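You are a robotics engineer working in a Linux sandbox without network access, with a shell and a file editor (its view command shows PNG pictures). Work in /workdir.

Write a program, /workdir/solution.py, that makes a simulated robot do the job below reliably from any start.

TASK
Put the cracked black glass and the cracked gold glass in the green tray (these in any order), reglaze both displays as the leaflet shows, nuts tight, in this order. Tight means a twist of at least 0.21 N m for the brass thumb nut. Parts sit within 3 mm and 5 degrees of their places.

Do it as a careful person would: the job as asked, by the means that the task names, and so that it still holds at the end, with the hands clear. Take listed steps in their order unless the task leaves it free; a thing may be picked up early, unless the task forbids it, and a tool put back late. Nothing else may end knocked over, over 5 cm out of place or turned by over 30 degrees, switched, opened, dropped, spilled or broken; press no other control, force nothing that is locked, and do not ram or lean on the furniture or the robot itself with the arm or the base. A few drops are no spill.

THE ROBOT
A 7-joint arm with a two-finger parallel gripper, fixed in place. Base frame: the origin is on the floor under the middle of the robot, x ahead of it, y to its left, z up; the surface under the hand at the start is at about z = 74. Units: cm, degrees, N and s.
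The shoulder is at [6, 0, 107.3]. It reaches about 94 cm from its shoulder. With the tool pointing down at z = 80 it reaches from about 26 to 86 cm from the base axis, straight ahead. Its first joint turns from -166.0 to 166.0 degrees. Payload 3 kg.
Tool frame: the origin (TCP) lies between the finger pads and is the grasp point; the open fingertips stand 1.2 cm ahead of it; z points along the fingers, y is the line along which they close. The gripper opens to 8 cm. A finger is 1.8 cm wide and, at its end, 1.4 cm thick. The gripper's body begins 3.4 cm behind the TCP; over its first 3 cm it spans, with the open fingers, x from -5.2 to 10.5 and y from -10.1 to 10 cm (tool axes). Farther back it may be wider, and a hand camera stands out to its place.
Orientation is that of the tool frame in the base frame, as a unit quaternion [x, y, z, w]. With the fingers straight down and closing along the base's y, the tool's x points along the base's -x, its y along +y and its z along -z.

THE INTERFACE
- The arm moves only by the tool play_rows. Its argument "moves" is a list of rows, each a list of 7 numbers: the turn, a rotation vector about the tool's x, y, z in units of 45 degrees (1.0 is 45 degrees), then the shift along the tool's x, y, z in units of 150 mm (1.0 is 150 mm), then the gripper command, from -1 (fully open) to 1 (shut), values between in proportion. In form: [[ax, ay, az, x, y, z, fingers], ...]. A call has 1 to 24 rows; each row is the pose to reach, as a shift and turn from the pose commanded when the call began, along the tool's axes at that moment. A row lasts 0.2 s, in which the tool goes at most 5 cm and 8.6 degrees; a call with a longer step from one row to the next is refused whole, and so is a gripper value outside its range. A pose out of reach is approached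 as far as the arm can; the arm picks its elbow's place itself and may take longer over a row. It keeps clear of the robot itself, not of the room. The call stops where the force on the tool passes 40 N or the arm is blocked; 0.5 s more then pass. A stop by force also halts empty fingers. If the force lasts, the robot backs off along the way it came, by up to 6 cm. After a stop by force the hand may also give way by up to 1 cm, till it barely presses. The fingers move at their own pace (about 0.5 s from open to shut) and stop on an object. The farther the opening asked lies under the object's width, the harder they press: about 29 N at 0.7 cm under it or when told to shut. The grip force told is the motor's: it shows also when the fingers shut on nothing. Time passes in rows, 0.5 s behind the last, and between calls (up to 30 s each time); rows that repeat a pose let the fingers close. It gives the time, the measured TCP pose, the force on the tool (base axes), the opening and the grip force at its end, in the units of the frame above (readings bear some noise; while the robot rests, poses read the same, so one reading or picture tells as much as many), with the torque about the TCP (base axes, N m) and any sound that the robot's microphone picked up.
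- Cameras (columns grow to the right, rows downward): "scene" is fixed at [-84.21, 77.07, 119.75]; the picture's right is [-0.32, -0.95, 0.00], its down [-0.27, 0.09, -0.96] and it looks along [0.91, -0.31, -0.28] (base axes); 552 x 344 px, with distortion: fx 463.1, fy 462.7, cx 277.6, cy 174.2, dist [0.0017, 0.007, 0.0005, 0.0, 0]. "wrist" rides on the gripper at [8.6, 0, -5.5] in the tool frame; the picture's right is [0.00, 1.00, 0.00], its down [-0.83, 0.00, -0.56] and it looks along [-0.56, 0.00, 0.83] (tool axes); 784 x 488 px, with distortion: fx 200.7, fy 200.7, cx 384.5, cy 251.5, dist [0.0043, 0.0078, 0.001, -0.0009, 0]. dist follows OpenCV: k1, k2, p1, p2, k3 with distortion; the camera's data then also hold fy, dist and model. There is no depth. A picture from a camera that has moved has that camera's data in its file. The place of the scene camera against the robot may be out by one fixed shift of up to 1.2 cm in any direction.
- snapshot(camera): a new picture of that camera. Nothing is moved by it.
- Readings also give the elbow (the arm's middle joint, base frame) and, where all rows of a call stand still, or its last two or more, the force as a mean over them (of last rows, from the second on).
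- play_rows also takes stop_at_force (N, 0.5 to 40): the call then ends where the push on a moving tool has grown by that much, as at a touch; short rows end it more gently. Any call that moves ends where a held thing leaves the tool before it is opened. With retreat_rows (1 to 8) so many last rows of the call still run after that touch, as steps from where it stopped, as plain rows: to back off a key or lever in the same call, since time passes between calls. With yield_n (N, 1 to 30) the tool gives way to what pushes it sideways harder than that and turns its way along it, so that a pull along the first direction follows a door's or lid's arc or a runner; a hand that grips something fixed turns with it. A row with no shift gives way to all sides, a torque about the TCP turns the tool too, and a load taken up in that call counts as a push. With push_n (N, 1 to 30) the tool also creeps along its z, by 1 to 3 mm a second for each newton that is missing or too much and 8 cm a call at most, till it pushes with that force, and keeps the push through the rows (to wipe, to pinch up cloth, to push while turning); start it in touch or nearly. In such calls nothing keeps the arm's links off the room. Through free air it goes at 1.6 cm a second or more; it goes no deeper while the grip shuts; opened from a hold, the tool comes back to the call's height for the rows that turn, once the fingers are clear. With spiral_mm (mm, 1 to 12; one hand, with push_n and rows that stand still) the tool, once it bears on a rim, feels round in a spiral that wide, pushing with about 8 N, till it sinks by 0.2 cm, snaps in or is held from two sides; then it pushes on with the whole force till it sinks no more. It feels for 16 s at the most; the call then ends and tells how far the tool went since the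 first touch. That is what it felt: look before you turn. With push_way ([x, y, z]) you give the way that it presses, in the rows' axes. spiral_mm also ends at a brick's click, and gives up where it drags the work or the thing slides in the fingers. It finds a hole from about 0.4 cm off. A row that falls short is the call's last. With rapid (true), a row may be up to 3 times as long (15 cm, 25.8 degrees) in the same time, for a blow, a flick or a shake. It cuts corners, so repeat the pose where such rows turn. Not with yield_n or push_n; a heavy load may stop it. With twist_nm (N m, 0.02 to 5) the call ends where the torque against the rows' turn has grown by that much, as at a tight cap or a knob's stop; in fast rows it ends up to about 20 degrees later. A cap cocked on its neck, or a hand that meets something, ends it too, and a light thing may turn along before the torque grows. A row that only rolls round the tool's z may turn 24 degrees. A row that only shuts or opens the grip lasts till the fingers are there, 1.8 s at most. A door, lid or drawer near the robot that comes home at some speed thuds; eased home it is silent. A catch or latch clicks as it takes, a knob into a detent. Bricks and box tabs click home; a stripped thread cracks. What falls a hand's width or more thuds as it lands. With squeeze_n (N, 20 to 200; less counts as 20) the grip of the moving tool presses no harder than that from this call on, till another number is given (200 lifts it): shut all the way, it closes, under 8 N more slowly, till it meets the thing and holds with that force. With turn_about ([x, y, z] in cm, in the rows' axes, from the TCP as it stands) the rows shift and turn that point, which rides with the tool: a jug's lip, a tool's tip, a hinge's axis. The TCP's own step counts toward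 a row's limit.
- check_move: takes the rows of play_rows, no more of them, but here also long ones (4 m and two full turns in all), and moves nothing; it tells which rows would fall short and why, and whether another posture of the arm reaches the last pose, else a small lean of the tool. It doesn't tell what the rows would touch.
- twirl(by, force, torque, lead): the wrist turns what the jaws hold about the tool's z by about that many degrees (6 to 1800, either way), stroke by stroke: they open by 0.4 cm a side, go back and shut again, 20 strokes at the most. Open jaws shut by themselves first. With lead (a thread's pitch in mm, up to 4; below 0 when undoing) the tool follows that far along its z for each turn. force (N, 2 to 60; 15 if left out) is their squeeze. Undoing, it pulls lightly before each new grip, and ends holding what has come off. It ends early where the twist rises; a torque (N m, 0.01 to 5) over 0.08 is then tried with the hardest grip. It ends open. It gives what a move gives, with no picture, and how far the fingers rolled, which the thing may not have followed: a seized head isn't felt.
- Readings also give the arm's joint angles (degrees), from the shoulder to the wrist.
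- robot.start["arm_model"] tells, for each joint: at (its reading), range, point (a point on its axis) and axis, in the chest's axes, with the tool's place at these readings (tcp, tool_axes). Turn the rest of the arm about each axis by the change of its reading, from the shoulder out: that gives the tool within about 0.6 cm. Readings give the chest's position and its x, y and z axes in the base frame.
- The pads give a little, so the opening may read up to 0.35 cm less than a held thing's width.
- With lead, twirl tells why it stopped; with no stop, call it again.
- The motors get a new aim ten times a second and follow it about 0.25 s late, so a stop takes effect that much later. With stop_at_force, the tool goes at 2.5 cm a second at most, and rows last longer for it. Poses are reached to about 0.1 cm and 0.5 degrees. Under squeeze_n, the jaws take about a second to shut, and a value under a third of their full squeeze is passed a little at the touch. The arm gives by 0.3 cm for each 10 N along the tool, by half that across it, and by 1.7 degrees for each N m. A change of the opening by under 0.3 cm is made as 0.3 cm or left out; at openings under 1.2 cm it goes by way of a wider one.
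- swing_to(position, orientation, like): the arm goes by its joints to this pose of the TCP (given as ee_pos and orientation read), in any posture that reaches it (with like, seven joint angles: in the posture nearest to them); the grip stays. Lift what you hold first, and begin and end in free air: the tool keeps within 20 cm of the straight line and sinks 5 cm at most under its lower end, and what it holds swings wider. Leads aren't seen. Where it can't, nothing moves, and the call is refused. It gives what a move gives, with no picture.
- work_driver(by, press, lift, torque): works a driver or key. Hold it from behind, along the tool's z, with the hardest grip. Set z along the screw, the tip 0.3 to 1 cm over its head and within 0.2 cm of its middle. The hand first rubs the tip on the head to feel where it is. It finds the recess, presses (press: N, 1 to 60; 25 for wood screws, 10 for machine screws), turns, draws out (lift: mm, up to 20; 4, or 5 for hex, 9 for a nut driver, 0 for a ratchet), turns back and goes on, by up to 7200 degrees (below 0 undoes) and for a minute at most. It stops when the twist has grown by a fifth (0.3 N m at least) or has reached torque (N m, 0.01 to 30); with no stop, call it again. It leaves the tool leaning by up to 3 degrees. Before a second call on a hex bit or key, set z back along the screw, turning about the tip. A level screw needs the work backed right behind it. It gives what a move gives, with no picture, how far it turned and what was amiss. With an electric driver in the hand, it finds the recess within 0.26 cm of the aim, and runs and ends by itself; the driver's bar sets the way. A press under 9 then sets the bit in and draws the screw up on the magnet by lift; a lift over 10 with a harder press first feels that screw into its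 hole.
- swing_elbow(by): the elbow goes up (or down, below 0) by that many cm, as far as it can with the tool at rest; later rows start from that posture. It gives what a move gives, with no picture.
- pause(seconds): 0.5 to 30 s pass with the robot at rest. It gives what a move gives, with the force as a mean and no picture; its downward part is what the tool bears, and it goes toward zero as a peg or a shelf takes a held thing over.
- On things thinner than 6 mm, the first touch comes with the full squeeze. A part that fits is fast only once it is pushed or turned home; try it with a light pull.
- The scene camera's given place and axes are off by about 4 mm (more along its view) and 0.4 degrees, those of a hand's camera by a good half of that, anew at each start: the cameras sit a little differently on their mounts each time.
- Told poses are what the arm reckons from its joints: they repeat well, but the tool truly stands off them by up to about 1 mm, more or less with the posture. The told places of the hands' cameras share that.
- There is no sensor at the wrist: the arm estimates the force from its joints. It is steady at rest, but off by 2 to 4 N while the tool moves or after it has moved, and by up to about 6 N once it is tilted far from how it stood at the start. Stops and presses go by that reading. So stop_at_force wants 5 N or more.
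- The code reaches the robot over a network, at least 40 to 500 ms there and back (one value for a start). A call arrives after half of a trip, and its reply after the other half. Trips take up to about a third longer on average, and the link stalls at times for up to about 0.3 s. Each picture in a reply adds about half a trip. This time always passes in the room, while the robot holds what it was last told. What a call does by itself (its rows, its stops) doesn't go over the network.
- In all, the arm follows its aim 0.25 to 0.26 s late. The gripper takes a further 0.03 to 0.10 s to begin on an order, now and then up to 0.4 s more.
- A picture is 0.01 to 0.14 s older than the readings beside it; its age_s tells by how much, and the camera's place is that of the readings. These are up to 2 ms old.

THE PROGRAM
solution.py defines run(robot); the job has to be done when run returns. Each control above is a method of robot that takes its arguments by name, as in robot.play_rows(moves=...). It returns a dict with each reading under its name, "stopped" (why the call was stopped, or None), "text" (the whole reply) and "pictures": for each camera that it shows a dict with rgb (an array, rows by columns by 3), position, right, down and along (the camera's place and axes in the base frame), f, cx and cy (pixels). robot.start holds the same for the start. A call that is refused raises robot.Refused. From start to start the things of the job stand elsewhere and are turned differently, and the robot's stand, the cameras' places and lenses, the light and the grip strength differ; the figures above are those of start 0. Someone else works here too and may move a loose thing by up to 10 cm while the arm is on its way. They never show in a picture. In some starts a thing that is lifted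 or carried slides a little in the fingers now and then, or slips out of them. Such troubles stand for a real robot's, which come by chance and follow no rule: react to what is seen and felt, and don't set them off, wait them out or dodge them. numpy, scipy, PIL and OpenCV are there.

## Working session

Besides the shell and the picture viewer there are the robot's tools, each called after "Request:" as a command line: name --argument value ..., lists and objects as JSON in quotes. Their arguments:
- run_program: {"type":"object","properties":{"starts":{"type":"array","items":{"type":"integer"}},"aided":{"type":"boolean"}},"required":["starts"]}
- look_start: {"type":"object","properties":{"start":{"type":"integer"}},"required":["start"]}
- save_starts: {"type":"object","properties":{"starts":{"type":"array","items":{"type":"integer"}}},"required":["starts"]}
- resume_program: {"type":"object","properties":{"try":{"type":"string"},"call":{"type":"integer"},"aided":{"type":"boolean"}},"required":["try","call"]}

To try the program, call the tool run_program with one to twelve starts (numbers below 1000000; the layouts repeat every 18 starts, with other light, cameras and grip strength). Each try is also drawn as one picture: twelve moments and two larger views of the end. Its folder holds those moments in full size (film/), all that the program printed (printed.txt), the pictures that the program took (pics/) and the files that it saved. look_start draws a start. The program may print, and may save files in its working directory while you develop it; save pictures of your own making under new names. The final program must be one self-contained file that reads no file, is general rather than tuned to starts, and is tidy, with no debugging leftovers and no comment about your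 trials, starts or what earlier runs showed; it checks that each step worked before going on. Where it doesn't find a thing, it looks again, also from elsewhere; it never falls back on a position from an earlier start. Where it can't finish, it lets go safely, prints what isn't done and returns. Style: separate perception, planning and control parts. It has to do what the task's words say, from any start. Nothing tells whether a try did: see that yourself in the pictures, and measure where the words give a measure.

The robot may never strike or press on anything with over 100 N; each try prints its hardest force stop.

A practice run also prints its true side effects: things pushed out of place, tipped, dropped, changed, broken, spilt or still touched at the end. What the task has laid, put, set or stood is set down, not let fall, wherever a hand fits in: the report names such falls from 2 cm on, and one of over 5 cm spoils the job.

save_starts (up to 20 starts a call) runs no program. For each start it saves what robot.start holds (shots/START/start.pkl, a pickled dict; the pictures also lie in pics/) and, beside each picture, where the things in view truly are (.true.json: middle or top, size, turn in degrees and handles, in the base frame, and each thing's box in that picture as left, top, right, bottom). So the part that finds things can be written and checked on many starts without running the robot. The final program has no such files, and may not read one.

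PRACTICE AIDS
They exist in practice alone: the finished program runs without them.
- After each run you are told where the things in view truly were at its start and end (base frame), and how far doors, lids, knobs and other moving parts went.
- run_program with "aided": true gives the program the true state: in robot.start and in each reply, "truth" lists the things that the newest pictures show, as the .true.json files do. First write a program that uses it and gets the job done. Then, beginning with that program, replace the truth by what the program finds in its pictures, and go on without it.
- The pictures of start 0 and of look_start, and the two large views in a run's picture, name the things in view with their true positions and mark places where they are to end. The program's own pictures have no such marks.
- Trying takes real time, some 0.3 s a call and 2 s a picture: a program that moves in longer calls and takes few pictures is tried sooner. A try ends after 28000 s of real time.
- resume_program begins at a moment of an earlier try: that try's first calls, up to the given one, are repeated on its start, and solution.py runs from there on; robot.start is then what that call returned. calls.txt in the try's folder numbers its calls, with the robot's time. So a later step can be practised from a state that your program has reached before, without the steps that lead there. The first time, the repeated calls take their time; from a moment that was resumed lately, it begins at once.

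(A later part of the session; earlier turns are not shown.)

Request:
run_program --starts '[400,401,402,403,404,405,406,407,408,409,410,411]' --aided true

```text
start 400: the program ran to its end; ended at 1200 s after 572 calls; force stops 0; side effects: none; picture: runs/047_start400/film.png
truly, at the start (base frame, cm): cracked black glass middle [19.1, 62.4, 76.8], turned -46.0 degrees; scrap top [35.1, 70.7, 74.4], turned -45.0 degrees; cracked gold glass middle [25.5, 55.8, 76.8], turned -46.0 degrees; bare display middle [18.0, 61.3, 76.6], turned -46.0 degrees; new white glass middle [53.4, 29.3, 76.6], turned -32.0 degrees; orange press pad middle [8.9, 69.9, 76.7], turned -42.0 degrees; black guide bar middle [53.9, 59.6, 74.7], turned 142.0 degrees; bare display middle [24.4, 54.7, 76.6], turned -46.0 degrees; new white glass middle [61.2, 24.5, 76.6], turned -32.0 degrees; orange press pad middle [21.7, 78.9, 76.7], turned -67.0 degrees; black guide bar middle [32.4, 40.3, 74.7], turned 144.0 degrees; clear press plate middle [75.7, 35.2, 75.7], turned -52.0 degrees; brass thumb nut middle [48.4, 18.9, 74.7], turned 107.0 degrees; brass thumb nut middle [62.4, 7.8, 74.7], turned 105.0 degrees; display rest middle [21.2, 58.0, 75.2], turned -46.0 degrees; press pad rest middle [8.9, 69.9, 75.2], turned -42.0 degrees
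truly, at the end (base frame, cm): cracked black glass middle [34.1, 71.7, 74.7], turned -45.0 degrees; scrap top [35.1, 70.7, 74.4], turned -45.0 degrees; cracked gold glass middle [36.2, 69.5, 74.5], turned -45.0 degrees; new white glass middle [49.2, 44.8, 76.9], turned -45.0 degrees; orange press pad middle [43.3, 50.7, 77.2], turned -45.0 degrees; black guide bar middle [50.7, 52.3, 76.7], turned -45.0 degrees; new white glass middle [43.3, 50.7, 76.9], turned -45.0 degrees; orange press pad middle [49.2, 44.9, 77.2], turned 134.0 degrees; black guide bar middle [41.7, 43.3, 76.7], turned 135.0 degrees; clear press plate middle [46.3, 47.8, 79.2], turned -45.0 degrees; brass thumb nut middle [53.1, 40.9, 79.0], turned -161.0 degrees; brass thumb nut middle [39.3, 54.7, 79.0], turned -167.0 degrees; bonding mould middle [46.2, 47.8, 76.8], turned -45.0 degrees; green tray middle [35.1, 70.7, 75.2], turned -45.0 degrees; display rest middle [21.2, 58.0, 75.2], turned -46.0 degrees; leaflet middle [58.7, 79.2, 87.3], turned -35.0 degrees
Both displays are reglazed and the nuts are tight.

start 401: the program ran to its end; ended at 1298 s after 619 calls; force stops 0; side effects: none; picture: runs/047_start401/film.png
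truly, at the start (base frame, cm): cracked black glass middle [19.2, 53.1, 76.8], turned -51.0 degrees; scrap top [32.1, 63.7, 74.4], turned 51.0 degrees; cracked gold glass middle [25.0, 45.9, 76.8], turned -51.0 degrees; bare display middle [18.0, 52.1, 76.6], turned -51.0 degrees; new white glass middle [56.0, 21.9, 76.6], turned -60.0 degrees; orange press pad middle [11.8, 63.0, 76.7], turned -51.0 degrees; black guide bar middle [65.1, 44.0, 74.7], turned 152.0 degrees; bare display middle [23.8, 44.9, 76.6], turned -51.0 degrees; new white glass middle [60.6, 13.9, 76.6], turned -60.0 degrees; orange press pad middle [20.7, 74.2, 76.7], turned -53.0 degrees; black guide bar middle [39.2, 25.7, 74.7], turned 143.0 degrees; clear press plate middle [79.5, 27.9, 75.7], turned -128.0 degrees; brass thumb nut middle [68.5, 5.9, 74.7], turned -173.0 degrees; brass thumb nut middle [51.8, 8.2, 74.7], turned -101.0 degrees; display rest middle [20.9, 48.5, 75.2], turned -51.0 degrees; press pad rest middle [11.8, 63.0, 75.2], turned -51.0 degrees
truly, at the end (base frame, cm): cracked black glass middle [31.1, 62.5, 74.7], turned 51.0 degrees; scrap top [32.1, 63.7, 74.4], turned 51.0 degrees; cracked gold glass middle [33.0, 64.8, 74.5], turned 51.0 degrees; new white glass middle [49.2, 37.8, 76.9], turned -45.0 degrees; orange press pad middle [49.2, 37.8, 77.2], turned -45.0 degrees; black guide bar middle [50.8, 45.3, 76.7], turned -45.0 degrees; new white glass middle [43.3, 43.8, 76.9], turned -45.0 degrees; orange press pad middle [43.3, 43.7, 77.2], turned -45.0 degrees; black guide bar middle [41.7, 36.2, 76.7], turned 135.0 degrees; clear press plate middle [46.2, 40.7, 79.2], turned -45.0 degrees; brass thumb nut middle [39.2, 47.6, 79.0], turned -85.0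 degrees; brass thumb nut middle [53.1, 33.8, 79.0], turned 0.0 degrees; bonding mould middle [46.2, 40.7, 76.8], turned -45.0 degrees; green tray middle [32.1, 63.7, 75.2], turned 51.0 degrees; display rest middle [20.9, 48.5, 75.2], turned -51.0 degrees; press pad rest middle [11.8, 63.0, 75.2], turned -51.0 degrees
Both displays are reglazed and the nuts are tight.

start 402: the program ran to its end; ended at 1166 s after 601 calls; force stops 0; side effects: none; picture: runs/047_start402/film.png
truly, at the start (base frame, cm): cracked black glass middle [11.0, 55.9, 76.8], turned -50.0 degrees; scrap top [26.5, 68.5, 74.4], turned -127.0 degrees; cracked gold glass middle [16.9, 48.9, 76.8], turned -50.0 degrees; bare display middle [9.8, 54.8, 76.6], turned -50.0 degrees; new white glass middle [44.2, 21.3, 76.6], turned -49.0 degrees; orange press pad middle [3.0, 65.0, 76.7], turned -17.0 degrees; black guide bar middle [50.0, 52.4, 74.7], turned 154.0 degrees; bare display middle [15.7, 47.8, 76.6], turned -50.0 degrees; new white glass middle [50.3, 14.4, 76.6], turned -49.0 degrees; orange press pad middle [16.8, 83.3, 76.7], turned -32.0 degrees; black guide bar middle [23.6, 33.7, 74.7], turned 138.0 degrees; clear press plate middle [59.4, 31.7, 75.7], turned -45.0 degrees; brass thumb nut middle [56.3, 11.1, 74.7], turned -49.0 degrees; brass thumb nut middle [73.4, 49.0, 74.7], turned 163.0 degrees; bonding mould middle [35.6, 44.3, 76.8], turned -45.0 degrees; display rest middle [12.7, 51.3, 75.2], turned -50.0 degrees
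truly, at the end (base frame, cm): cracked black glass middle [25.7, 67.4, 74.7], turned 53.0 degrees; scrap top [26.5, 68.5, 74.4], turned -127.0 degrees; cracked gold glass middle [27.4, 69.8, 74.5], turned 53.0 degrees; new white glass middle [38.5, 41.3, 76.9], turned -45.0 degrees; orange press pad middle [38.5, 41.3, 77.2], turned -44.0 degrees; black guide bar middle [40.1, 48.8, 76.7], turned -45.0 degrees; new white glass middle [32.6, 47.1, 76.9], turned -45.0 degrees; orange press pad middle [32.6, 47.2, 77.2], turned 135.0 degrees; black guide bar middle [31.0, 39.7, 76.7], turned 135.0 degrees; clear press plate middle [35.6, 44.3, 79.2], turned -45.0 degrees; brass thumb nut middle [42.4, 37.3, 79.0], turned 20.0 degrees; brass thumb nut middle [28.6, 51.2, 79.0], turned 123.0 degrees; bonding mould middle [35.5, 44.2, 76.8], turned -45.0 degrees; display rest middle [12.7, 51.3, 75.2], turned -50.0 degrees; green tray middle [26.5, 68.5, 75.2], turned -127.0 degrees; press pad rest middle [3.0, 65.0, 75.2], turned -17.0 degrees
Both displays are reglazed and the nuts are tight.

start 403: the program ran to its end; ended at 1242 s after 630 calls; force stops 0; side effects: none; picture: runs/047_start403/film.png
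truly, at the start (base frame, cm): cracked black glass middle [14.7, 49.5, 76.8], turned -44.0 degrees; scrap top [33.2, 60.0, 74.4], turned -35.0 degrees; cracked gold glass middle [21.4, 43.1, 76.8], turned -44.0 degrees; bare display middle [13.6, 48.3, 76.6], turned -44.0 degrees; new white glass middle [42.9, 12.5, 76.6], turned -37.0 degrees; orange press pad middle [2.8, 55.3, 76.7], turned -71.0 degrees; black guide bar middle [49.7, 48.9, 74.7], turned -55.0 degrees; bare display middle [20.3, 42.0, 76.6], turned -44.0 degrees; new white glass middle [50.3, 7.0, 76.6], turned -37.0 degrees; orange press pad middle [19.5, 72.5, 76.7], turned -47.0 degrees; black guide bar middle [24.6, 27.5, 74.7], turned -27.0 degrees; clear press plate middle [65.5, 22.8, 75.7], turned -125.0 degrees; brass thumb nut middle [54.4, -1.8, 74.7], turned 34.0 degrees; brass thumb nut middle [62.0, 3.4, 74.7], turned -77.0 degrees; new glass rest middle [46.6, 9.8, 75.2], turned -37.0 degrees; bonding mould middle [39.2, 33.7, 76.8], turned -45.0 degrees
truly, at the end (base frame, cm): cracked black glass middle [32.0, 60.9, 74.7], turned -35.0 degrees; scrap top [33.2, 60.0, 74.4], turned -35.0 degrees; cracked gold glass middle [34.4, 59.1, 74.5], turned -36.0 degrees; new white glass middle [42.1, 30.7, 76.9], turned -46.0 degrees; orange press pad middle [42.1, 30.6, 77.2], turned -46.0 degrees; black guide bar middle [43.7, 38.2, 76.7], turned -45.0 degrees; new white glass middle [36.2, 36.7, 76.9], turned -46.0 degrees; orange press pad middle [36.1, 36.6, 77.2], turned -46.0 degrees; black guide bar middle [34.6, 29.2, 76.7], turned 135.0 degrees; clear press plate middle [39.1, 33.7, 79.2], turned -45.0 degrees; brass thumb nut middle [32.2, 40.6, 79.0], turned 127.0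 degrees; brass thumb nut middle [46.0, 26.7, 79.0], turned -11.0 degrees; bonding mould middle [39.1, 33.7, 76.8], turned -45.0 degrees; display rest middle [17.0, 45.2, 75.2], turned -44.0 degrees; green tray middle [33.2, 60.0, 75.2], turned -35.0 degrees; press pad rest middle [2.8, 55.3, 75.2], turned -71.0 degrees
Both displays are reglazed and the nuts are tight.

start 404: the program ran to its end; ended at 1229 s after 605 calls; force stops 0; side effects: none; picture: runs/047_start404/film.png
truly, at the start (base frame, cm): cracked black glass middle [12.9, 54.8, 76.8], turned -39.0 degrees; scrap top [28.0, 63.6, 74.4], turned -45.0 degrees; cracked gold glass middle [20.0, 49.0, 76.8], turned -39.0 degrees; bare display middle [11.9, 53.6, 76.6], turned -39.0 degrees; new white glass middle [47.6, 22.8, 76.6], turned -49.0 degrees; orange press pad middle [2.0, 61.7, 76.7], turned -60.0 degrees; black guide bar middle [47.5, 56.6, 74.7], turned 176.0 degrees; bare display middle [19.0, 47.7, 76.6], turned -39.0 degrees; new white glass middle [53.6, 15.8, 76.6], turned -49.0 degrees; orange press pad middle [21.6, 77.9, 76.7], turned -54.0 degrees; black guide bar middle [25.3, 31.7, 74.7], turned -36.0 degrees; clear press plate middle [69.9, 32.2, 75.7], turned -55.0 degrees; brass thumb nut middle [60.6, 12.0, 74.7], turned -22.0 degrees; brass thumb nut middle [38.8, 17.2, 74.7], turned -44.0 degrees; display rest middle [15.4, 50.7, 75.2], turned -39.0 degrees; bonding mould middle [39.2, 40.7, 76.8], turned -45.0 degrees
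truly, at the end (base frame, cm): cracked black glass middle [26.9, 64.7, 74.7], turned -45.0 degrees; scrap top [28.0, 63.6, 74.4], turned -45.0 degrees; cracked gold glass middle [29.0, 62.6, 74.5], turned -45.0 degrees; new white glass middle [42.1, 37.8, 76.9], turned -45.0 degrees; orange press pad middle [36.2, 43.7, 77.2], turned -45.0 degrees; black guide bar middle [43.7, 45.2, 76.7], turned -45.0 degrees; new white glass middle [36.2, 43.7, 76.9], turned -45.0 degrees; orange press pad middle [42.1, 37.8, 77.2], turned 135.0 degrees; black guide bar middle [34.6, 36.3, 76.7], turned 135.0 degrees; clear press plate middle [39.2, 40.8, 79.2], turned -45.0 degrees; brass thumb nut middle [32.2, 47.7, 79.0], turned 80.0 degrees; brass thumb nut middle [46.1, 33.8, 79.0], turned -64.0 degrees; bonding mould middle [39.2, 40.7, 76.8], turned -45.0 degrees; green tray middle [28.0, 63.6, 75.2], turned -45.0 degrees; display rest middle [15.4, 50.7, 75.2], turned -39.0 degrees; press pad rest middle [21.6, 77.9, 75.2], turned -54.0 degrees
Both displays are reglazed and the nuts are tight.

start 405: the program ran to its end; ended at 1151 s after 582 calls; force stops 0; side effects: none; picture: runs/047_start405/film.png
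truly, at the start (base frame, cm): cracked black glass middle [40.0, 39.3, 76.8], turned -76.0 degrees; scrap top [64.1, 35.3, 74.4], turned -113.0 degrees; cracked gold glass middle [42.1, 30.3, 76.8], turned -76.0 degrees; bare display middle [38.4, 38.9, 76.6], turned -76.0 degrees; new white glass middle [42.2, -9.6, 76.6], turned -88.0 degrees; orange press pad middle [43.7, 50.8, 76.7], turned -105.0 degrees; black guide bar middle [67.2, 11.9, 74.7], turned -116.0 degrees; bare display middle [40.6, 29.9, 76.6], turned -76.0 degrees; new white glass middle [42.5, -18.8, 76.6], turned -88.0 degrees; orange press pad middle [61.7, 53.7, 76.7], turned -79.0 degrees; black guide bar middle [34.3, 12.1, 74.7], turned -88.0 degrees; clear press plate middle [59.2, -18.1, 75.7], turned 96.0 degrees; brass thumb nut middle [41.2, -27.7, 74.7], turned 131.0 degrees; brass thumb nut middle [32.2, -14.3, 74.7], turned 80.0 degrees; display rest middle [39.5, 34.4, 75.2], turned -76.0 degrees; press pad rest middle [43.7, 50.8, 75.2], turned -105.0 degrees
truly, at the end (base frame, cm): cracked black glass middle [63.5, 33.9, 74.7], turned -112.0 degrees; scrap top [64.1, 35.3, 74.4], turned -113.0 degrees; cracked gold glass middle [64.7, 36.6, 74.5], turned -112.0 degrees; bare display middle [51.5, 15.3, 76.7], turned -90.0 degrees; new white glass middle [51.5, 6.9, 76.9], turned -90.0 degrees; orange press pad middle [51.5, 6.8, 77.2], turned -91.0 degrees; black guide bar middle [57.9, 11.0, 76.7], turned -90.0 degrees; new white glass middle [51.6, 15.2, 76.9], turned -90.0 degrees; orange press pad middle [51.5, 15.3, 77.2], turned 90.0 degrees; black guide bar middle [45.1, 11.1, 76.7], turned 90.0 degrees; clear press plate middle [51.5, 11.2, 79.2], turned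 90.0 degrees; brass thumb nut middle [51.5, 20.9, 79.0], turned -119.0 degrees; brass thumb nut middle [51.5, 1.3, 79.0], turned -166.0 degrees; bonding mould middle [51.5, 11.1, 76.8], turned -90.0 degrees; display rest middle [39.5, 34.4, 75.2], turned -76.0 degrees; green tray middle [64.1, 35.3, 75.2], turned -113.0 degrees
Both displays are reglazed and the nuts are tight.

start 406: the program ran to its end; ended at 1207 s after 625 calls; force stops 0; side effects: none; picture: runs/047_start406/film.png
truly, at the start (base frame, cm): cracked black glass middle [61.2, -1.6, 76.8], turned -138.0 degrees; scrap top [70.6, -21.0, 74.4], turned -135.0 degrees; cracked gold glass middle [54.4, -7.8, 76.8], turned -138.0 degrees; bare display middle [60.1, -0.4, 76.6], turned -138.0 degrees; new white glass middle [27.8, -38.1, 76.6], turned -129.0 degrees; orange press pad middle [70.1, 4.7, 76.7], turned -126.0 degrees; black guide bar middle [59.6, -46.6, 74.7], turned 30.0 degrees; bare display middle [53.3, -6.6, 76.6], turned -138.0 degrees; new white glass middle [22.0, -45.2, 76.6], turned -129.0 degrees; orange press pad middle [83.6, -10.9, 76.7], turned -112.0 degrees; black guide bar middle [40.5, -17.3, 74.7], turned 38.0 degrees; clear press plate middle [38.1, -59.5, 75.7], turned -114.0 degrees; brass thumb nut middle [14.5, -47.5, 74.7], turned 155.0 degrees; brass thumb nut middle [18.5, -56.3, 74.7], turned -53.0 degrees; display rest middle [56.7, -3.5, 75.2], turned -138.0 degrees; bonding mould middle [47.8, -32.1, 76.8], turned -135.0 degrees
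truly, at the end (base frame, cm): cracked black glass middle [71.7, -19.8, 74.7], turned -135.0 degrees; scrap top [70.6, -21.0, 74.4], turned -135.0 degrees; cracked gold glass middle [69.6, -22.0, 74.5], turned -135.0 degrees; new white glass middle [44.8, -35.0, 76.9], turned -135.0 degrees; orange press pad middle [50.8, -29.1, 77.2], turned -135.0 degrees; black guide bar middle [52.3, -36.6, 76.7], turned -135.0 degrees; new white glass middle [50.7, -29.2, 76.9], turned -135.0 degrees; orange press pad middle [44.8, -35.1, 77.2], turned -135.0 degrees; black guide bar middle [43.2, -27.6, 76.7], turned 45.0 degrees; clear press plate middle [47.8, -32.1, 79.2], turned -135.0 degrees; brass thumb nut middle [40.9, -39.0, 79.0], turned -99.0 degrees; brass thumb nut middle [54.7, -25.1, 79.0], turned 35.0 degrees; bonding mould middle [47.8, -32.1, 76.8], turned -135.0 degrees; new glass rest middle [24.9, -41.6, 75.2], turned -129.0 degrees; leaflet middle [72.8, -57.1, 87.3], turned -135.0 degrees; green tray middle [70.6, -21.0, 75.2], turned -135.0 degrees
Both displays are reglazed and the nuts are tight.

start 407: the program ran to its end; ended at 1231 s after 589 calls; force stops 0; side effects: none; picture: runs/047_start407/film.png
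truly, at the start (base frame, cm): cracked black glass middle [27.0, 65.1, 76.8], turned -41.0 degrees; scrap top [42.2, 74.5, 74.4], turned -47.0 degrees; cracked gold glass middle [33.9, 59.2, 76.8], turned -41.0 degrees; bare display middle [25.9, 63.9, 76.6], turned -41.0 degrees; new white glass middle [52.1, 27.7, 76.6], turned -46.0 degrees; orange press pad middle [9.2, 66.7, 76.7], turned -79.0 degrees; black guide bar middle [57.4, 61.0, 74.7], turned -54.0 degrees; bare display middle [32.9, 57.9, 76.6], turned -41.0 degrees; new white glass middle [58.5, 21.2, 76.6], turned -46.0 degrees; orange press pad middle [24.9, 79.1, 76.7], turned -56.0 degrees; black guide bar middle [37.0, 34.5, 74.7], turned 137.0 degrees; clear press plate middle [75.4, 33.4, 75.7], turned -96.0 degrees; brass thumb nut middle [59.4, 11.2, 74.7], turned -82.0 degrees; brass thumb nut middle [66.2, 19.1, 74.7], turned 50.0 degrees; new glass rest middle [55.3, 24.4, 75.2], turned -46.0 degrees; bonding mould middle [46.2, 47.8, 76.8], turned -45.0 degrees
truly, at the end (base frame, cm): cracked black glass middle [43.3, 73.4, 74.7], turned 133.0 degrees; scrap top [42.2, 74.5, 74.4], turned -47.0 degrees; cracked gold glass middle [41.2, 75.6, 74.5], turned 133.0 degrees; new white glass middle [49.2, 44.9, 76.9], turned -45.0 degrees; orange press pad middle [43.2, 50.8, 77.2], turned -45.0 degrees; black guide bar middle [50.7, 52.4, 76.7], turned -45.0 degrees; new white glass middle [43.3, 50.7, 76.9], turned -45.0 degrees; orange press pad middle [49.2, 44.9, 77.2], turned 135.0 degrees; black guide bar middle [41.7, 43.3, 76.7], turned 135.0 degrees; clear press plate middle [46.3, 47.8, 79.2], turned -45.0 degrees; brass thumb nut middle [39.3, 54.7, 79.0], turned 17.0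 degrees; brass thumb nut middle [53.1, 40.9, 79.0], turned 139.0 degrees; bonding mould middle [46.2, 47.8, 76.8], turned -45.0 degrees; display rest middle [29.4, 60.9, 75.2], turned -41.0 degrees; green tray middle [42.2, 74.5, 75.2], turned -47.0 degrees; press pad rest middle [24.9, 79.1, 75.2], turned -56.0 degrees
Both displays are reglazed and the nuts are tight.

start 408: the program ran to its end; ended at 1532 s after 681 calls; force stops 0; side effects: none; picture: runs/047_start408/film.png
truly, at the start (base frame, cm): cracked black glass middle [15.3, 60.8, 76.8], turned -46.0 degrees; scrap top [31.1, 66.1, 74.4], turned -72.0 degrees; cracked gold glass middle [21.7, 54.2, 76.8], turned -46.0 degrees; bare display middle [14.2, 59.7, 76.6], turned -46.0 degrees; new white glass middle [55.6, 22.1, 76.6], turned -38.0 degrees; orange press pad middle [8.4, 68.9, 76.7], turned -59.0 degrees; black guide bar middle [55.2, 58.1, 74.7], turned -61.0 degrees; bare display middle [20.6, 53.1, 76.6], turned -46.0 degrees; new white glass middle [62.8, 16.4, 76.6], turned -38.0 degrees; orange press pad middle [21.1, 81.4, 76.7], turned -44.0 degrees; black guide bar middle [28.9, 37.3, 74.7], turned 139.0 degrees; clear press plate middle [70.4, 35.2, 75.7], turned -57.0 degrees; brass thumb nut middle [46.2, 23.5, 74.7], turned 52.0 degrees; brass thumb nut middle [36.4, 20.8, 74.7], turned -86.0 degrees; display rest middle [17.4, 56.4, 75.2], turned -46.0 degrees; press pad rest middle [8.4, 68.9, 75.2], turned -59.0 degrees
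truly, at the end (base frame, cm): cracked black glass middle [31.6, 64.6, 74.7], turned -72.0 degrees; scrap top [31.1, 66.1, 74.4], turned -72.0 degrees; cracked gold glass middle [30.6, 67.5, 74.5], turned -72.0 degrees; new white glass middle [45.6, 41.2, 76.9], turned -45.0 degrees; orange press pad middle [45.7, 41.2, 77.2], turned -45.0 degrees; black guide bar middle [47.2, 48.8, 76.7], turned -45.0 degrees; new white glass middle [39.7, 47.1, 76.9], turned -45.0 degrees; orange press pad middle [39.7, 47.2, 77.2], turned 135.0 degrees; black guide bar middle [38.2, 39.7, 76.7], turned 135.0 degrees; clear press plate middle [42.7, 44.3, 79.2], turned -45.0 degrees; brass thumb nut middle [35.8, 51.2, 79.0], turned 9.0 degrees; brass thumb nut middle [49.6, 37.3, 79.0], turned -121.0 degrees; bonding mould middle [42.7, 44.3, 76.8], turned -45.0 degrees; green tray middle [31.1, 66.1, 75.2], turned -72.0 degrees; display rest middle [17.4, 56.4, 75.2], turned -46.0 degrees; press pad rest middle [8.4, 68.9, 75.2], turned -59.0 degrees
Both displays are reglazed and the nuts are tight.

start 409: the program ran to its end; ended at 1200 s after 568 calls; force stops 0; side effects: none; picture: runs/047_start409/film.png
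truly, at the start (base frame, cm): cracked black glass middle [43.1, 34.0, 76.8], turned -87.0 degrees; scrap top [59.9, 27.3, 74.4], turned 88.0 degrees; cracked gold glass middle [43.7, 24.8, 76.8], turned -87.0 degrees; bare display middle [41.5, 33.9, 76.6], turned -87.0 degrees; new white glass middle [46.6, -17.6, 76.6], turned -86.0 degrees; orange press pad middle [38.4, 43.3, 76.7], turned -89.0 degrees; black guide bar middle [65.1, 3.2, 74.7], turned -101.0 degrees; bare display middle [42.1, 24.7, 76.6], turned -87.0 degrees; new white glass middle [47.2, -26.8, 76.6], turned -86.0 degrees; orange press pad middle [56.7, 47.1, 76.7], turned -98.0 degrees; black guide bar middle [33.7, 3.6, 74.7], turned 95.0 degrees; clear press plate middle [68.7, -24.9, 75.7], turned -179.0 degrees; brass thumb nut middle [44.4, -34.9, 74.7], turned 15.0 degrees; brass thumb nut middle [33.9, -20.5, 74.7], turned 90.0 degrees; press pad rest middle [38.4, 43.3, 75.2], turned -89.0 degrees; display rest middle [41.8, 29.3, 75.2], turned -87.0 degrees
truly, at the end (base frame, cm): cracked black glass middle [59.8, 25.8, 74.7], turned -92.0 degrees; scrap top [59.9, 27.3, 74.4], turned 88.0 degrees; cracked gold glass middle [59.9, 28.8, 74.5], turned -92.0 degrees; new white glass middle [51.5, 1.9, 76.9], turned -91.0 degrees; orange press pad middle [51.4, 2.0, 77.2], turned -90.0 degrees; black guide bar middle [58.0, 6.0, 76.7], turned -90.0 degrees; new white glass middle [51.6, 10.3, 76.9], turned -90.0 degrees; orange press pad middle [51.5, 10.4, 77.2], turned -90.0 degrees; black guide bar middle [45.2, 6.1, 76.7], turned 90.0 degrees; clear press plate middle [51.5, 6.1, 79.2], turned -90.0 degrees; brass thumb nut middle [51.6, 15.9, 79.0], turned 81.0 degrees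; brass thumb nut middle [51.5, -3.7, 79.0], turned 178.0 degrees; bonding mould middle [51.5, 6.1, 76.8], turned -90.0 degrees; green tray middle [59.9, 27.3, 75.2], turned 88.0 degrees; display rest middle [41.8, 29.3, 75.2], turned -87.0 degrees; leaflet middle [81.8, 12.9, 87.3], turned -93.0 degrees
Both displays are reglazed and the nuts are tight.

start 410: the program ran to its end; ended at 1305 s after 623 calls; force stops 0; side effects: none; picture: runs/047_start410/film.png
truly, at the start (base frame, cm): cracked black glass middle [18.0, 50.8, 76.8], turned -43.0 degrees; scrap top [31.6, 60.0, 74.4], turned -45.0 degrees; cracked gold glass middle [24.8, 44.6, 76.8], turned -43.0 degrees; bare display middle [17.0, 49.6, 76.6], turned -43.0 degrees; new white glass middle [56.5, 16.9, 76.6], turned -25.0 degrees; orange press pad middle [9.5, 61.0, 76.7], turned -18.0 degrees; black guide bar middle [51.0, 53.1, 74.7], turned -4.0 degrees; bare display middle [23.7, 43.4, 76.6], turned -43.0 degrees; new white glass middle [64.8, 13.0, 76.6], turned -25.0 degrees; orange press pad middle [21.0, 71.0, 76.7], turned -50.0 degrees; black guide bar middle [28.5, 28.9, 74.7], turned 130.0 degrees; clear press plate middle [71.1, 29.1, 75.7], turned -44.0 degrees; brass thumb nut middle [55.5, 3.4, 74.7], turned 28.0 degrees; brass thumb nut middle [37.8, 14.8, 74.7], turned -63.0 degrees; display rest middle [20.3, 46.5, 75.2], turned -43.0 degrees; bonding mould middle [42.7, 37.2, 76.8], turned -45.0 degrees
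truly, at the end (base frame, cm): cracked black glass middle [30.5, 61.0, 74.7], turned -45.0 degrees; scrap top [31.6, 60.0, 74.4], turned -45.0 degrees; cracked gold glass middle [32.6, 58.9, 74.5], turned -45.0 degrees; bare display middle [39.7, 40.2, 76.7], turned -44.0 degrees; new white glass middle [45.7, 34.3, 76.9], turned -45.0 degrees; orange press pad middle [39.7, 40.2, 77.2], turned -45.0 degrees; black guide bar middle [47.2, 41.7, 76.7], turned -45.0 degrees; new white glass middle [39.8, 40.2, 76.9], turned -45.0 degrees; orange press pad middle [45.8, 34.2, 77.2], turned -45.0 degrees; black guide bar middle [38.2, 32.6, 76.7], turned 135.0 degrees; clear press plate middle [42.7, 37.2, 79.2], turned -45.0 degrees; brass thumb nut middle [35.7, 44.1, 79.0], turned 120.0 degrees; brass thumb nut middle [49.6, 30.3, 79.0], turned -97.0 degrees; bonding mould middle [42.6, 37.2, 76.8], turned -45.0 degrees; display rest middle [20.3, 46.5, 75.2], turned -43.0 degrees; green tray middle [31.6, 60.0, 75.2], turned -45.0 degrees
Both displays are reglazed and the nuts are tight.

start 411: the program ran to its end; ended at 1313 s after 642 calls; force stops 0; side effects: none; picture: runs/047_start411/film.png
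truly, at the start (base frame, cm): cracked black glass middle [21.6, 59.0, 76.8], turned -47.0 degrees; scrap top [37.6, 66.3, 74.4], turned -45.0 degrees; cracked gold glass middle [27.9, 52.3, 76.8], turned -47.0 degrees; bare display middle [20.4, 57.9, 76.6], turned -47.0 degrees; new white glass middle [53.7, 23.0, 76.6], turned -45.0 degrees; orange press pad middle [16.5, 67.9, 76.7], turned -51.0 degrees; black guide bar middle [62.9, 50.5, 74.7], turned -43.0 degrees; bare display middle [26.7, 51.2, 76.6], turned -47.0 degrees; new white glass middle [60.3, 16.5, 76.6], turned -45.0 degrees; orange press pad middle [31.0, 83.1, 76.7], turned -42.0 degrees; black guide bar middle [38.9, 33.3, 74.7], turned 120.0 degrees; clear press plate middle [77.3, 31.6, 75.7], turned -96.0 degrees; brass thumb nut middle [68.7, 14.7, 74.7], turned 112.0 degrees; brass thumb nut middle [66.9, 7.9, 74.7], turned -60.0 degrees; display rest middle [23.6, 54.6, 75.2], turned -47.0 degrees
truly, at the end (base frame, cm): cracked black glass middle [36.6, 67.4, 74.7], turned -45.0 degrees; scrap top [37.6, 66.3, 74.4], turned -45.0 degrees; cracked gold glass middle [38.7, 65.3, 74.5], turned -45.0 degrees; new white glass middle [52.8, 41.3, 76.9], turned -45.0 degrees; orange press pad middle [52.8, 41.3, 77.2], turned -45.0 degrees; black guide bar middle [54.3, 48.8, 76.7], turned -45.0 degrees; new white glass middle [46.9, 47.3, 76.9], turned -45.0 degrees; orange press pad middle [46.8, 47.3, 77.2], turned 135.0 degrees; black guide bar middle [45.3, 39.7, 76.7], turned 135.0 degrees; clear press plate middle [49.8, 44.1, 79.2], turned -45.0 degrees; brass thumb nut middle [56.7, 37.3, 79.0], turned 168.0 degrees; brass thumb nut middle [42.8, 51.2, 79.0], turned 39.0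 degrees; bonding mould middle [49.8, 44.3, 76.8], turned -45.0 degrees; green tray middle [37.6, 66.3, 75.2], turned -45.0 degrees; display rest middle [23.6, 54.6, 75.2], turned -47.0 degrees; leaflet middle [67.1, 72.1, 87.3], turned -37.0 degrees
Both displays are reglazed and the nuts are tight.
```

```bash
cd /workdir; rm -rf /tmp/src_v5; cp -r src /tmp/src_v5; python3 dev/st.py 047; grep -c LEAD_IN runs/047_*/trace.txt; grep -h RESISTS runs/047_*/trace.txt | cut -c1-150 | head -50
```

```text
047_start400 bardi:NF guiba:.. prepa:.. real 1671s c
047_start401 whigl:g..s... whigl:g..s... thunu:g..s. real 1777s c
047_start402 prepa:.. prepa:gL6... thunu:gL18..s@. real 1691s c
047_start403 bardi:NF guiba:.. guiba:gL4... real 1785s c
047_start404  real 1805s c
047_start405 blagl:g[DROP]F guiba:. whigl:g..s..s... real 1626s c
047_start406 bardi:g[DROP]F bardi:g[DROP]F guiba:gL4... thunu:g..s@. real 1615s c
047_start407 golgl:gL6... blagl:g[DROP]F bardi:NF guiba:gL4.... prepl:g..s@. thunu:g..s. real 1709s c
047_start408 bardi:NF guiba:gL4... prepa:gL6...F thunu:F real 2261s c
047_start409 bardi:NF guiba:gL8... whigl:g..s... whigl:.. thunu:g..s.[short] real 1698s c
047_start410 bardi:NF whigl:.. real 1941s c
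047_start411 guiba:g[DROP]F whigl:g..s... prepa:gL18... prepl:g..s@. real 1972s c
runs/047_start400/trace.txt:0
runs/047_start401/trace.txt:2
runs/047_start402/trace.txt:0
runs/047_start403/trace.txt:0
runs/047_start404/trace.txt:0
runs/047_start405/trace.txt:2
runs/047_start406/trace.txt:0
runs/047_start407/trace.txt:0
runs/047_start408/trace.txt:0
runs/047_start409/trace.txt:2
runs/047_start410/trace.txt:1
runs/047_start411/trace.txt:1
  RESISTS True 30.5 11/12 14/12 -5/9 19/6 8/9 30/12 26/14 2/12 -8/9 19/6 30/9 19/12 9/14 -8/12 -1/9 -3/149
  RESISTS True 30.5 -3/14 5/14 -7/14 -10/9 2/6 44/6 14/12 28/14 12/14 -6/9 0/6 41/6 22/12 9/14 -4/14 4/152
  RESISTS True 30.8 3/12 14/12 1/9 17/6 40/9 19/12 -8/14 20/12 5/9 14/6 9/9 13/12 10/14 -2/12 -14/9 8/149
  RESISTS False 24.6 2/14 2/14 30/14 21/14 3/14 -3/14 8/14 10/14 15/14 5/14 5/14 24/14 29/14 14/14 13/14 5/154
  RESISTS False 24.9 19/11 18/11 20/11 9/11 30/11 -3/11 5/11 27/11 14/11 5/11 15/11 22/11 5/11 27/11 11/11 14/151
  RESISTS True 24.3 7/14 4/14 26/11 24/6 42/6 9/11 29/14 8/14 2/11 -1/8 24/6 20/11 2/14 0/14 0/14 4/154
  RESISTS True 24.4 14/6 24/6 35/6 5/6 49/6 14/6 13/6 40/6 42/8 22/14 46/14 3/14 22/11 27/6 50/8 20/148
  RESISTS True 24.5 -7/14 1/14 27/14 -4/11 1/6 30/11 23/14 16/14 -17/14 6/11 8/6 12/8 19/14 2/14 12/14 -7/154
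  RESISTS False 30.3 12/4 11/4 -5/4 0/4 -3/4 1/4 -5/4 -9/4 0/4 -17/4 3/4 -3/4 6/4 -4/4 -6/4 -10/145
  RESISTS False 31.5 -10/4 -10/4 -4/4 8/4 0/4 -2/4 9/4 -2/4 -1/4 6/4 2/4 -8/4 6/4 5/4 -8/4 -7/145
  RESISTS True 31.8 -3/4 -6/4 8/4 -4/4 13/4 0/4 10/4 12/4 11/4 13/4 14/4 36/4 25/4 21/8 18/12 -6/152
  RESISTS True 33.5 1/4 0/4 5/4 9/4 -3/4 13/4 16/4 17/4 7/4 11/4 29/4 46/4 38/8 21/12 0/12 -21/152
  RESISTS True 39.4 25/4 22/4 48/8 11/12 8/12 7/8 -4/4 38/4 29/8 9/12 10/12 -3/8 -16/4 30/4 38/8 -3/148
  RESISTS True 22.3 18/15 14/15 8/13 -4/8 43/7 21/11 24/14 24/15 22/13 11/9 43/7 40/10 29/14 14/15 20/13 12/153
  RESISTS False 22.4 25/14 24/14 15/14 27/14 34/14 49/14 29/15 7/12 12/8 19/7 30/7 17/7 43/7 29/7 36/7 12/147
  RESISTS True 22.1 21/15 13/15 14/14 19/10 29/7 58/10 25/14 35/15 23/13 7/10 26/7 20/10 11/14 27/15 17/13 11/153
  RESISTS True 22.2 9/13 11/13 -12/9 28/7 52/11 41/14 18/15 28/13 -3/10 25/7 23/11 26/14 7/15 30/13 10/9 10/149
  RESISTS True 22.6 11/15 11/15 23/13 -4/10 33/7 38/10 31/14 36/15 13/13 8/10 25/7 47/10 45/14 17/15 6/13 20/153
  RESISTS False 32.1 15/5 16/5 5/5 -3/5 -8/5 2/5 19/5 18/5 16/5 23/5 28/5 -2/5 5/5 4/5 17/5 31/146
  RESISTS False 32.4 16/13 17/13 17/13 15/13 24/13 3/9 5/9 17/9 -8/9 40/5 27/5 24/5 35/5 29/5 43/5 6/146
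  RESISTS True 32.4 21/9 28/9 45/9 41/9 21/13 21/13 20/13 4/5 33/5 44/9 26/13 31/13 16/13 6/9 39/5 17/146
  RESISTS True 32.2 9/9 -7/9 21/5 55/5 39/9 53/13 24/13 5/13 2/9 22/5 35/9 48/13 38/13 11/13 18/9 6/149
  RESISTS True 32.4 7/9 -6/9 32/5 59/9 23/13 19/13 0/13 19/9 28/5 51/9 44/13 39/13 28/13 11/9 26/5 12/146
  RESISTS True 23.3 -3/14 11/14 23/14 2/12 9/8 36/8 17/12 18/14 14/14 11/12 4/8 24/8 39/12 41/14 29/14 17/155
  RESISTS True 23.7 -2/14 3/14 29/12 6/8 23/8 26/12 45/14 16/14 4/12 16/8 29/8 26/12 6/14 23/14 -4/12 -1/152
  RESISTS True 23.5 26/14 17/14 4/14 26/12 -4/10 28/8 31/12 37/14 13/14 16/12 -4/10 18/8 36/12 9/14 17/14 8/155
  RESISTS False 25.4 29/8 28/8 20/8 18/8 10/8 16/8 30/6 19/6 16/6 27/6 3/6 21/6 31/6 3/6 18/6 27/147
  RESISTS True 25.7 3/10 8/10 16/10 8/10 24/10 21/8 41/8 27/10 57/10 33/10 17/13 28/15 24/13 -19/8 30/6 6/147
  RESISTS True 25.5 33/15 20/15 32/15 6/13 16/8 34/6 46/6 26/13 8/15 2/15 4/13 9/6 58/6 21/10 6/15 -3/153
  RESISTS True 25.6 -2/15 -2/15 30/13 19/8 25/6 27/8 44/13 7/15 18/13 5/10 20/6 28/8 31/13 31/15 13/15 4/153
  RESISTS True 30.6 -13/5 -8/5 38/5 32/10 13/12 -9/12 7/12 -20/8 -18/5 22/10 16/12 20/12 -1/12 -8/8 8/5 -12/146
  RESISTS True 30.2 -7/12 -19/12 -22/10 2/5 28/5 11/8 6/12 1/12 8/12 -14/12 -21/5 21/5 22/12 21/12 -6/12 -2/152
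  RESISTS True 30.5 -9/10 -31/10 2/5 33/8 9/12 10/14 -7/12 4/10 -8/5 22/8 25/12 6/12 -4/12 -22/10 -3/5 -4/146
  RESISTS True 32.6 -15/13 -11/13 -1/9 -5/5 37/5 28/9 16/13 -19/13 2/13 -24/9 5/5 13/9 16/13 11/13 9/13 2/153
  RESISTS False 32.7 17/9 16/9 5/9 -9/9 -11/5 4/5 -1/5 -17/5 9/5 2/5 -8/5 1/5 12/5 -2/5 -1/5 -2/146
  RESISTS True 32.7 -8/13 -18/13 2/13 -11/9 5/5 36/9 15/13 -1/13 1/13 -26/9 21/5 19/9 10/13 18/13 -18/13 -8/153
  RESISTS True 32.3 11/5 35/5 16/5 52/9 18/13 15/13 0/13 -20/9 -18/5 32/9 24/13 1/13 -15/13 -9/9 -12/5 -6/146
  RESISTS True 32.8 1/13 -6/13 -13/13 -22/9 8/5 39/9 21/13 -16/13 -6/13 -22/9 16/5 36/9 12/13 -10/13 8/13 -5/153
  RESISTS True 32.3 -5/10 -1/10 4/13 1/10 -4/10 12/7 29/7 17/10 14/13 2/13 -19/10 -5/7 34/7 12/10 5/13 -10/152
  RESISTS True 33.2 -7/10 -13/10 -13/7 12/7 13/7 31/7 24/7 15/10 -4/13 -3/13 -4/10 -1/7 22/7 27/10 23/13 1/152
  RESISTS True 32.4 16/10 19/10 40/13 20/13 18/10 12/7 38/7 29/10 23/13 20/13 7/10 -4/7 22/7 28/10 20/13 -3/152
  RESISTS True 21.8 -13/15 -15/15 -6/15 -18/10 -21/8 -1/8 -7/13 -19/15 -15/15 -17/13 -17/8 -5/8 1/10 4/13 -5/15 -19/145
  RESISTS False 21.5 -8/8 -8/8 -3/8 1/8 -1/8 4/8 6/8 10/8 10/8 24/8 17/8 8/8 6/8 3/8 -3/8 -7/147
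  RESISTS True 21.3 -2/13 2/13 -14/15 -13/13 -4/10 -9/8 26/8 24/13 14/15 5/13 5/10 3/8 25/8 -2/13 1/15 -15/145
  RESISTS True 21.3 6/8 -3/8 17/8 13/8 5/8 9/8 20/8 30/8 30/8 31/8 23/13 22/15 6/13 -8/13 -3/8 -5/147
  RESISTS True 21.3 -4/13 -5/13 10/15 10/13 -4/13 -6/8 29/8 14/13 4/15 -6/13 -7/10 -12/8 22/8 3/13 -5/13 -9/154
  RESISTS True 30.5 1/8 5/8 15/6 23/8 21/12 15/12 7/12 -6/12 -10/8 24/6 33/8 41/12 4/12 -3/12 -10/8 -2/148
  RESISTS False 29.3 14/12 15/12 14/12 16/12 13/12 11/12 14/12 18/12 8/12 6/12 21/12 18/12 21/12 27/12 4/12 -2/152
  RESISTS True 35.8 -20/12 -4/12 -11/8 7/6 16/8 6/12 -2/12 20/12 -1/8 14/6 14/8 29/12 32/12 -2/12 -15/8 6/148
  RESISTS True 36.1 -6/10 -8/10 -12/8 11/6 18/6 41/10 14/12 12/12 -1/10 -34/6 13/6 27/8 20/12 18/12 16/10 13/150
```

```bash
cd /workdir; for s in 400 403 409; do echo == $s; grep -B6 -A12 "grasp NONE" runs/047_start$s/trace.txt | cut -c1-150; done
```

```text
== 400
  #69 measure_hold (-25.45 8.33 2.65 y0.1 t-0.1,0.3) m0.72 moved 0.03/0.4 err[-0.01 -0.04] hold[ 0.04 -0.02  0.41]
  #72 measure_hold (-25.47 8.31 0.89 y0.1 t0.1,-0.2) m0.66 moved 0.01/0.1 err[-0.04 -0.04] hold[ 0.04 -0.01  0.41]
  #74 measure_hold (-25.47 8.30 -0.58 y0.0 t-0.8,-0.4) m0.61 moved 0.07/1.0 err[-0.04 -0.05] hold[ 0.08 -0.01  0.46]
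  #77 check        (-25.47 8.34 -1.50 y0.2 t0.3,-3.8) m0.66 moved 0.11/3.6 err[-0.02 -0.02]
bare display at (-20.22 -7.27 0.50 y179.0 t0.0,-0.0) t=129.1 #77
  #80 refresh      (-20.32 -7.55 0.50 y178.8 t0.0,-0.0) m0.12 moved 0.29/0.3 err[2.11 2.1 ]
  grasp NONE
  put_back holding=False
  LOOK_FOR bare display #80
   found (-20.37 -10.56 0.51 y-1.2 t-0.1,0.6) m0.81 up=True TRUTH (-20.33 -10.52 0.59 y-1.1) tilt 0
  locate bonding mould
  #95 locate       (0.00 0.00 -0.04 y0.0 t-0.0,0.0) m0.92 moved 0.04/0.0 err[ 0.03 -0.01]
   same
  #98 refresh      (-20.35 -10.56 0.48 y-1.1 t-0.0,-0.0) m0.86 moved 0.03/0.1 err[-0.04 -0.02]
  grasp h90 [ 0.    2.   -0.75] lean 0 open 6.8
  #104 refresh      (-20.34 -10.56 0.49 y-1.1 t-0.1,-0.0) m0.80 moved 0.01/0.1 err[-0.03 -0.02]
  #109 measure_hold (4.18 -0.01 2.83 y0.0 t-0.2,-0.3) m0.77 moved 0.01/0.3 err[-0.03  0.03] hold[2.   0.01 0.46]
  #112 measure_hold (4.12 -0.02 1.20 y0.2 t0.0,0.1) m0.88 moved 0.00/0.1 err[-0.07 -0.03] hold[2.01 0.01 0.46]
  #117 measure_hold (4.21 0.01 0.88 y0.2 t0.2,0.1) m0.80 moved 0.01/0.1 err[0.01 0.03] hold[2.01 0.01 0.45]
== 403
  #69 measure_hold (-24.36 14.18 2.60 y9.6 t-0.2,0.2) m0.83 moved 0.03/0.2 err[0.08 0.03] hold[-0.02 -0.01  0.48]
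  #72 measure_hold (-24.29 14.15 0.94 y9.7 t-0.2,0.3) m0.77 moved 0.01/0.1 err[0.01 0.07] hold[-0.02 -0.    0.48]
  #77 measure_hold (-24.34 14.17 -0.65 y9.6 t-0.2,-0.1) m0.57 moved 0.03/0.3 err[-0.01  0.01] hold[ 0.01 -0.    0.49]
  #80 check        (-24.32 14.22 -1.50 y9.5 t0.4,-3.5) m0.72 moved 0.11/3.5 err[0.04 0.04]
bare display at (-19.32 -4.20 0.50 y-178.6 t0.0,-0.0) t=132.4 #80
  #83 refresh      (-19.34 -3.98 0.47 y-178.8 t-0.0,-0.0) m0.00 moved 0.22/0.3 err[2.4  2.54]
  grasp NONE
  put_back holding=False
  LOOK_FOR bare display #83
   found (-19.26 -7.45 0.49 y1.3 t-0.2,0.8) m0.84 up=True TRUTH (-19.24 -7.48 0.56 y1.0) tilt 0
  locate bonding mould
  #98 locate       (-0.01 0.00 -0.03 y0.1 t0.1,-0.0) m0.97 moved 0.03/0.1 err[-0.01  0.  ]
   same
  #101 refresh      (-19.24 -7.43 0.48 y1.3 t-0.0,-0.0) m0.88 moved 0.03/0.1 err[0.03 0.03]
  grasp h90 [ 0.    2.   -0.75] lean 0 open 6.8
  #107 refresh      (-19.25 -7.43 0.48 y1.4 t-0.0,-0.0) m0.87 moved 0.02/0.1 err[0.02 0.04]
  #112 measure_hold (4.14 0.03 2.77 y0.2 t-0.2,0.1) m0.86 moved 0.00/0.2 err[0.05 0.09] hold[ 2.03 -0.    0.49]
  #115 measure_hold (4.18 -0.01 1.07 y0.2 t-0.3,0.0) m0.84 moved 0.00/0.1 err[0.05 0.04] hold[ 2.03 -0.    0.49]
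  #120 measure_hold (4.17 0.09 0.80 y-0.0 t0.1,0.1) m0.87 moved 0.01/0.1 err[0.01 0.02] hold[ 2.03 -0.    0.49]
== 409
  #69 measure_hold (-19.79 8.40 2.63 y-2.1 t0.1,0.2) m0.69 moved 0.02/0.4 err[ 0.1  -0.01] hold[-0.05  0.    0.4 ]
  #72 measure_hold (-19.79 8.33 0.98 y-2.1 t0.1,0.1) m0.64 moved 0.01/0.2 err[ 0.03 -0.02] hold[-0.05  0.    0.39]
  #75 measure_hold (-19.70 8.32 -0.57 y-2.2 t-1.0,-0.1) m0.58 moved 0.08/1.2 err[0.03 0.  ] hold[-0.    0.    0.46]
  #78 check        (-19.76 8.33 -1.52 y-2.2 t0.3,3.5) m0.67 moved 0.13/3.8 err[0.04 0.06]
bare display at (-18.84 -6.20 0.50 y-176.5 t0.0,-0.0) t=134.7 #78
  #81 refresh      (-18.83 -6.40 0.48 y-176.8 t-0.0,-0.0) m0.07 moved 0.20/0.3 err[3.   0.21]
  grasp NONE
  put_back holding=False
  LOOK_FOR bare display #81
   found (-18.63 -9.40 0.48 y3.2 t-0.2,0.8) m0.90 up=True TRUTH (-18.62 -9.40 0.55 y3.0) tilt 0
  locate bonding mould
  #96 locate       (-0.01 0.02 -0.01 y-0.0 t-0.0,0.0) m0.92 moved 0.03/0.0 err[0.04 0.  ]
   same
  #99 refresh      (-18.69 -9.39 0.47 y3.3 t-0.0,-0.0) m0.86 moved 0.07/0.0 err[0.01 0.07]
  grasp h90 [-0.    2.   -0.75] lean 0 open 6.8
  #105 refresh      (-18.67 -9.39 0.47 y3.3 t-0.0,-0.0) m0.77 moved 0.04/0.1 err[0.02 0.06]
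  #110 measure_hold (4.18 0.01 2.88 y-0.1 t0.4,0.0) m0.80 moved 0.03/0.6 err[0.03 0.01] hold[1.97 0.01 0.41]
  #113 measure_hold (4.15 -0.01 1.15 y-0.1 t-0.8,0.1) m0.98 moved 0.04/0.6 err[0.11 0.04] hold[1.97 0.01 0.44]
  #116 measure_hold (4.16 0.02 0.91 y-0.1 t0.1,-0.0) m0.99 moved 0.00/0.0 err[0.04 0.03] hold[1.97 0.01 0.45]
```

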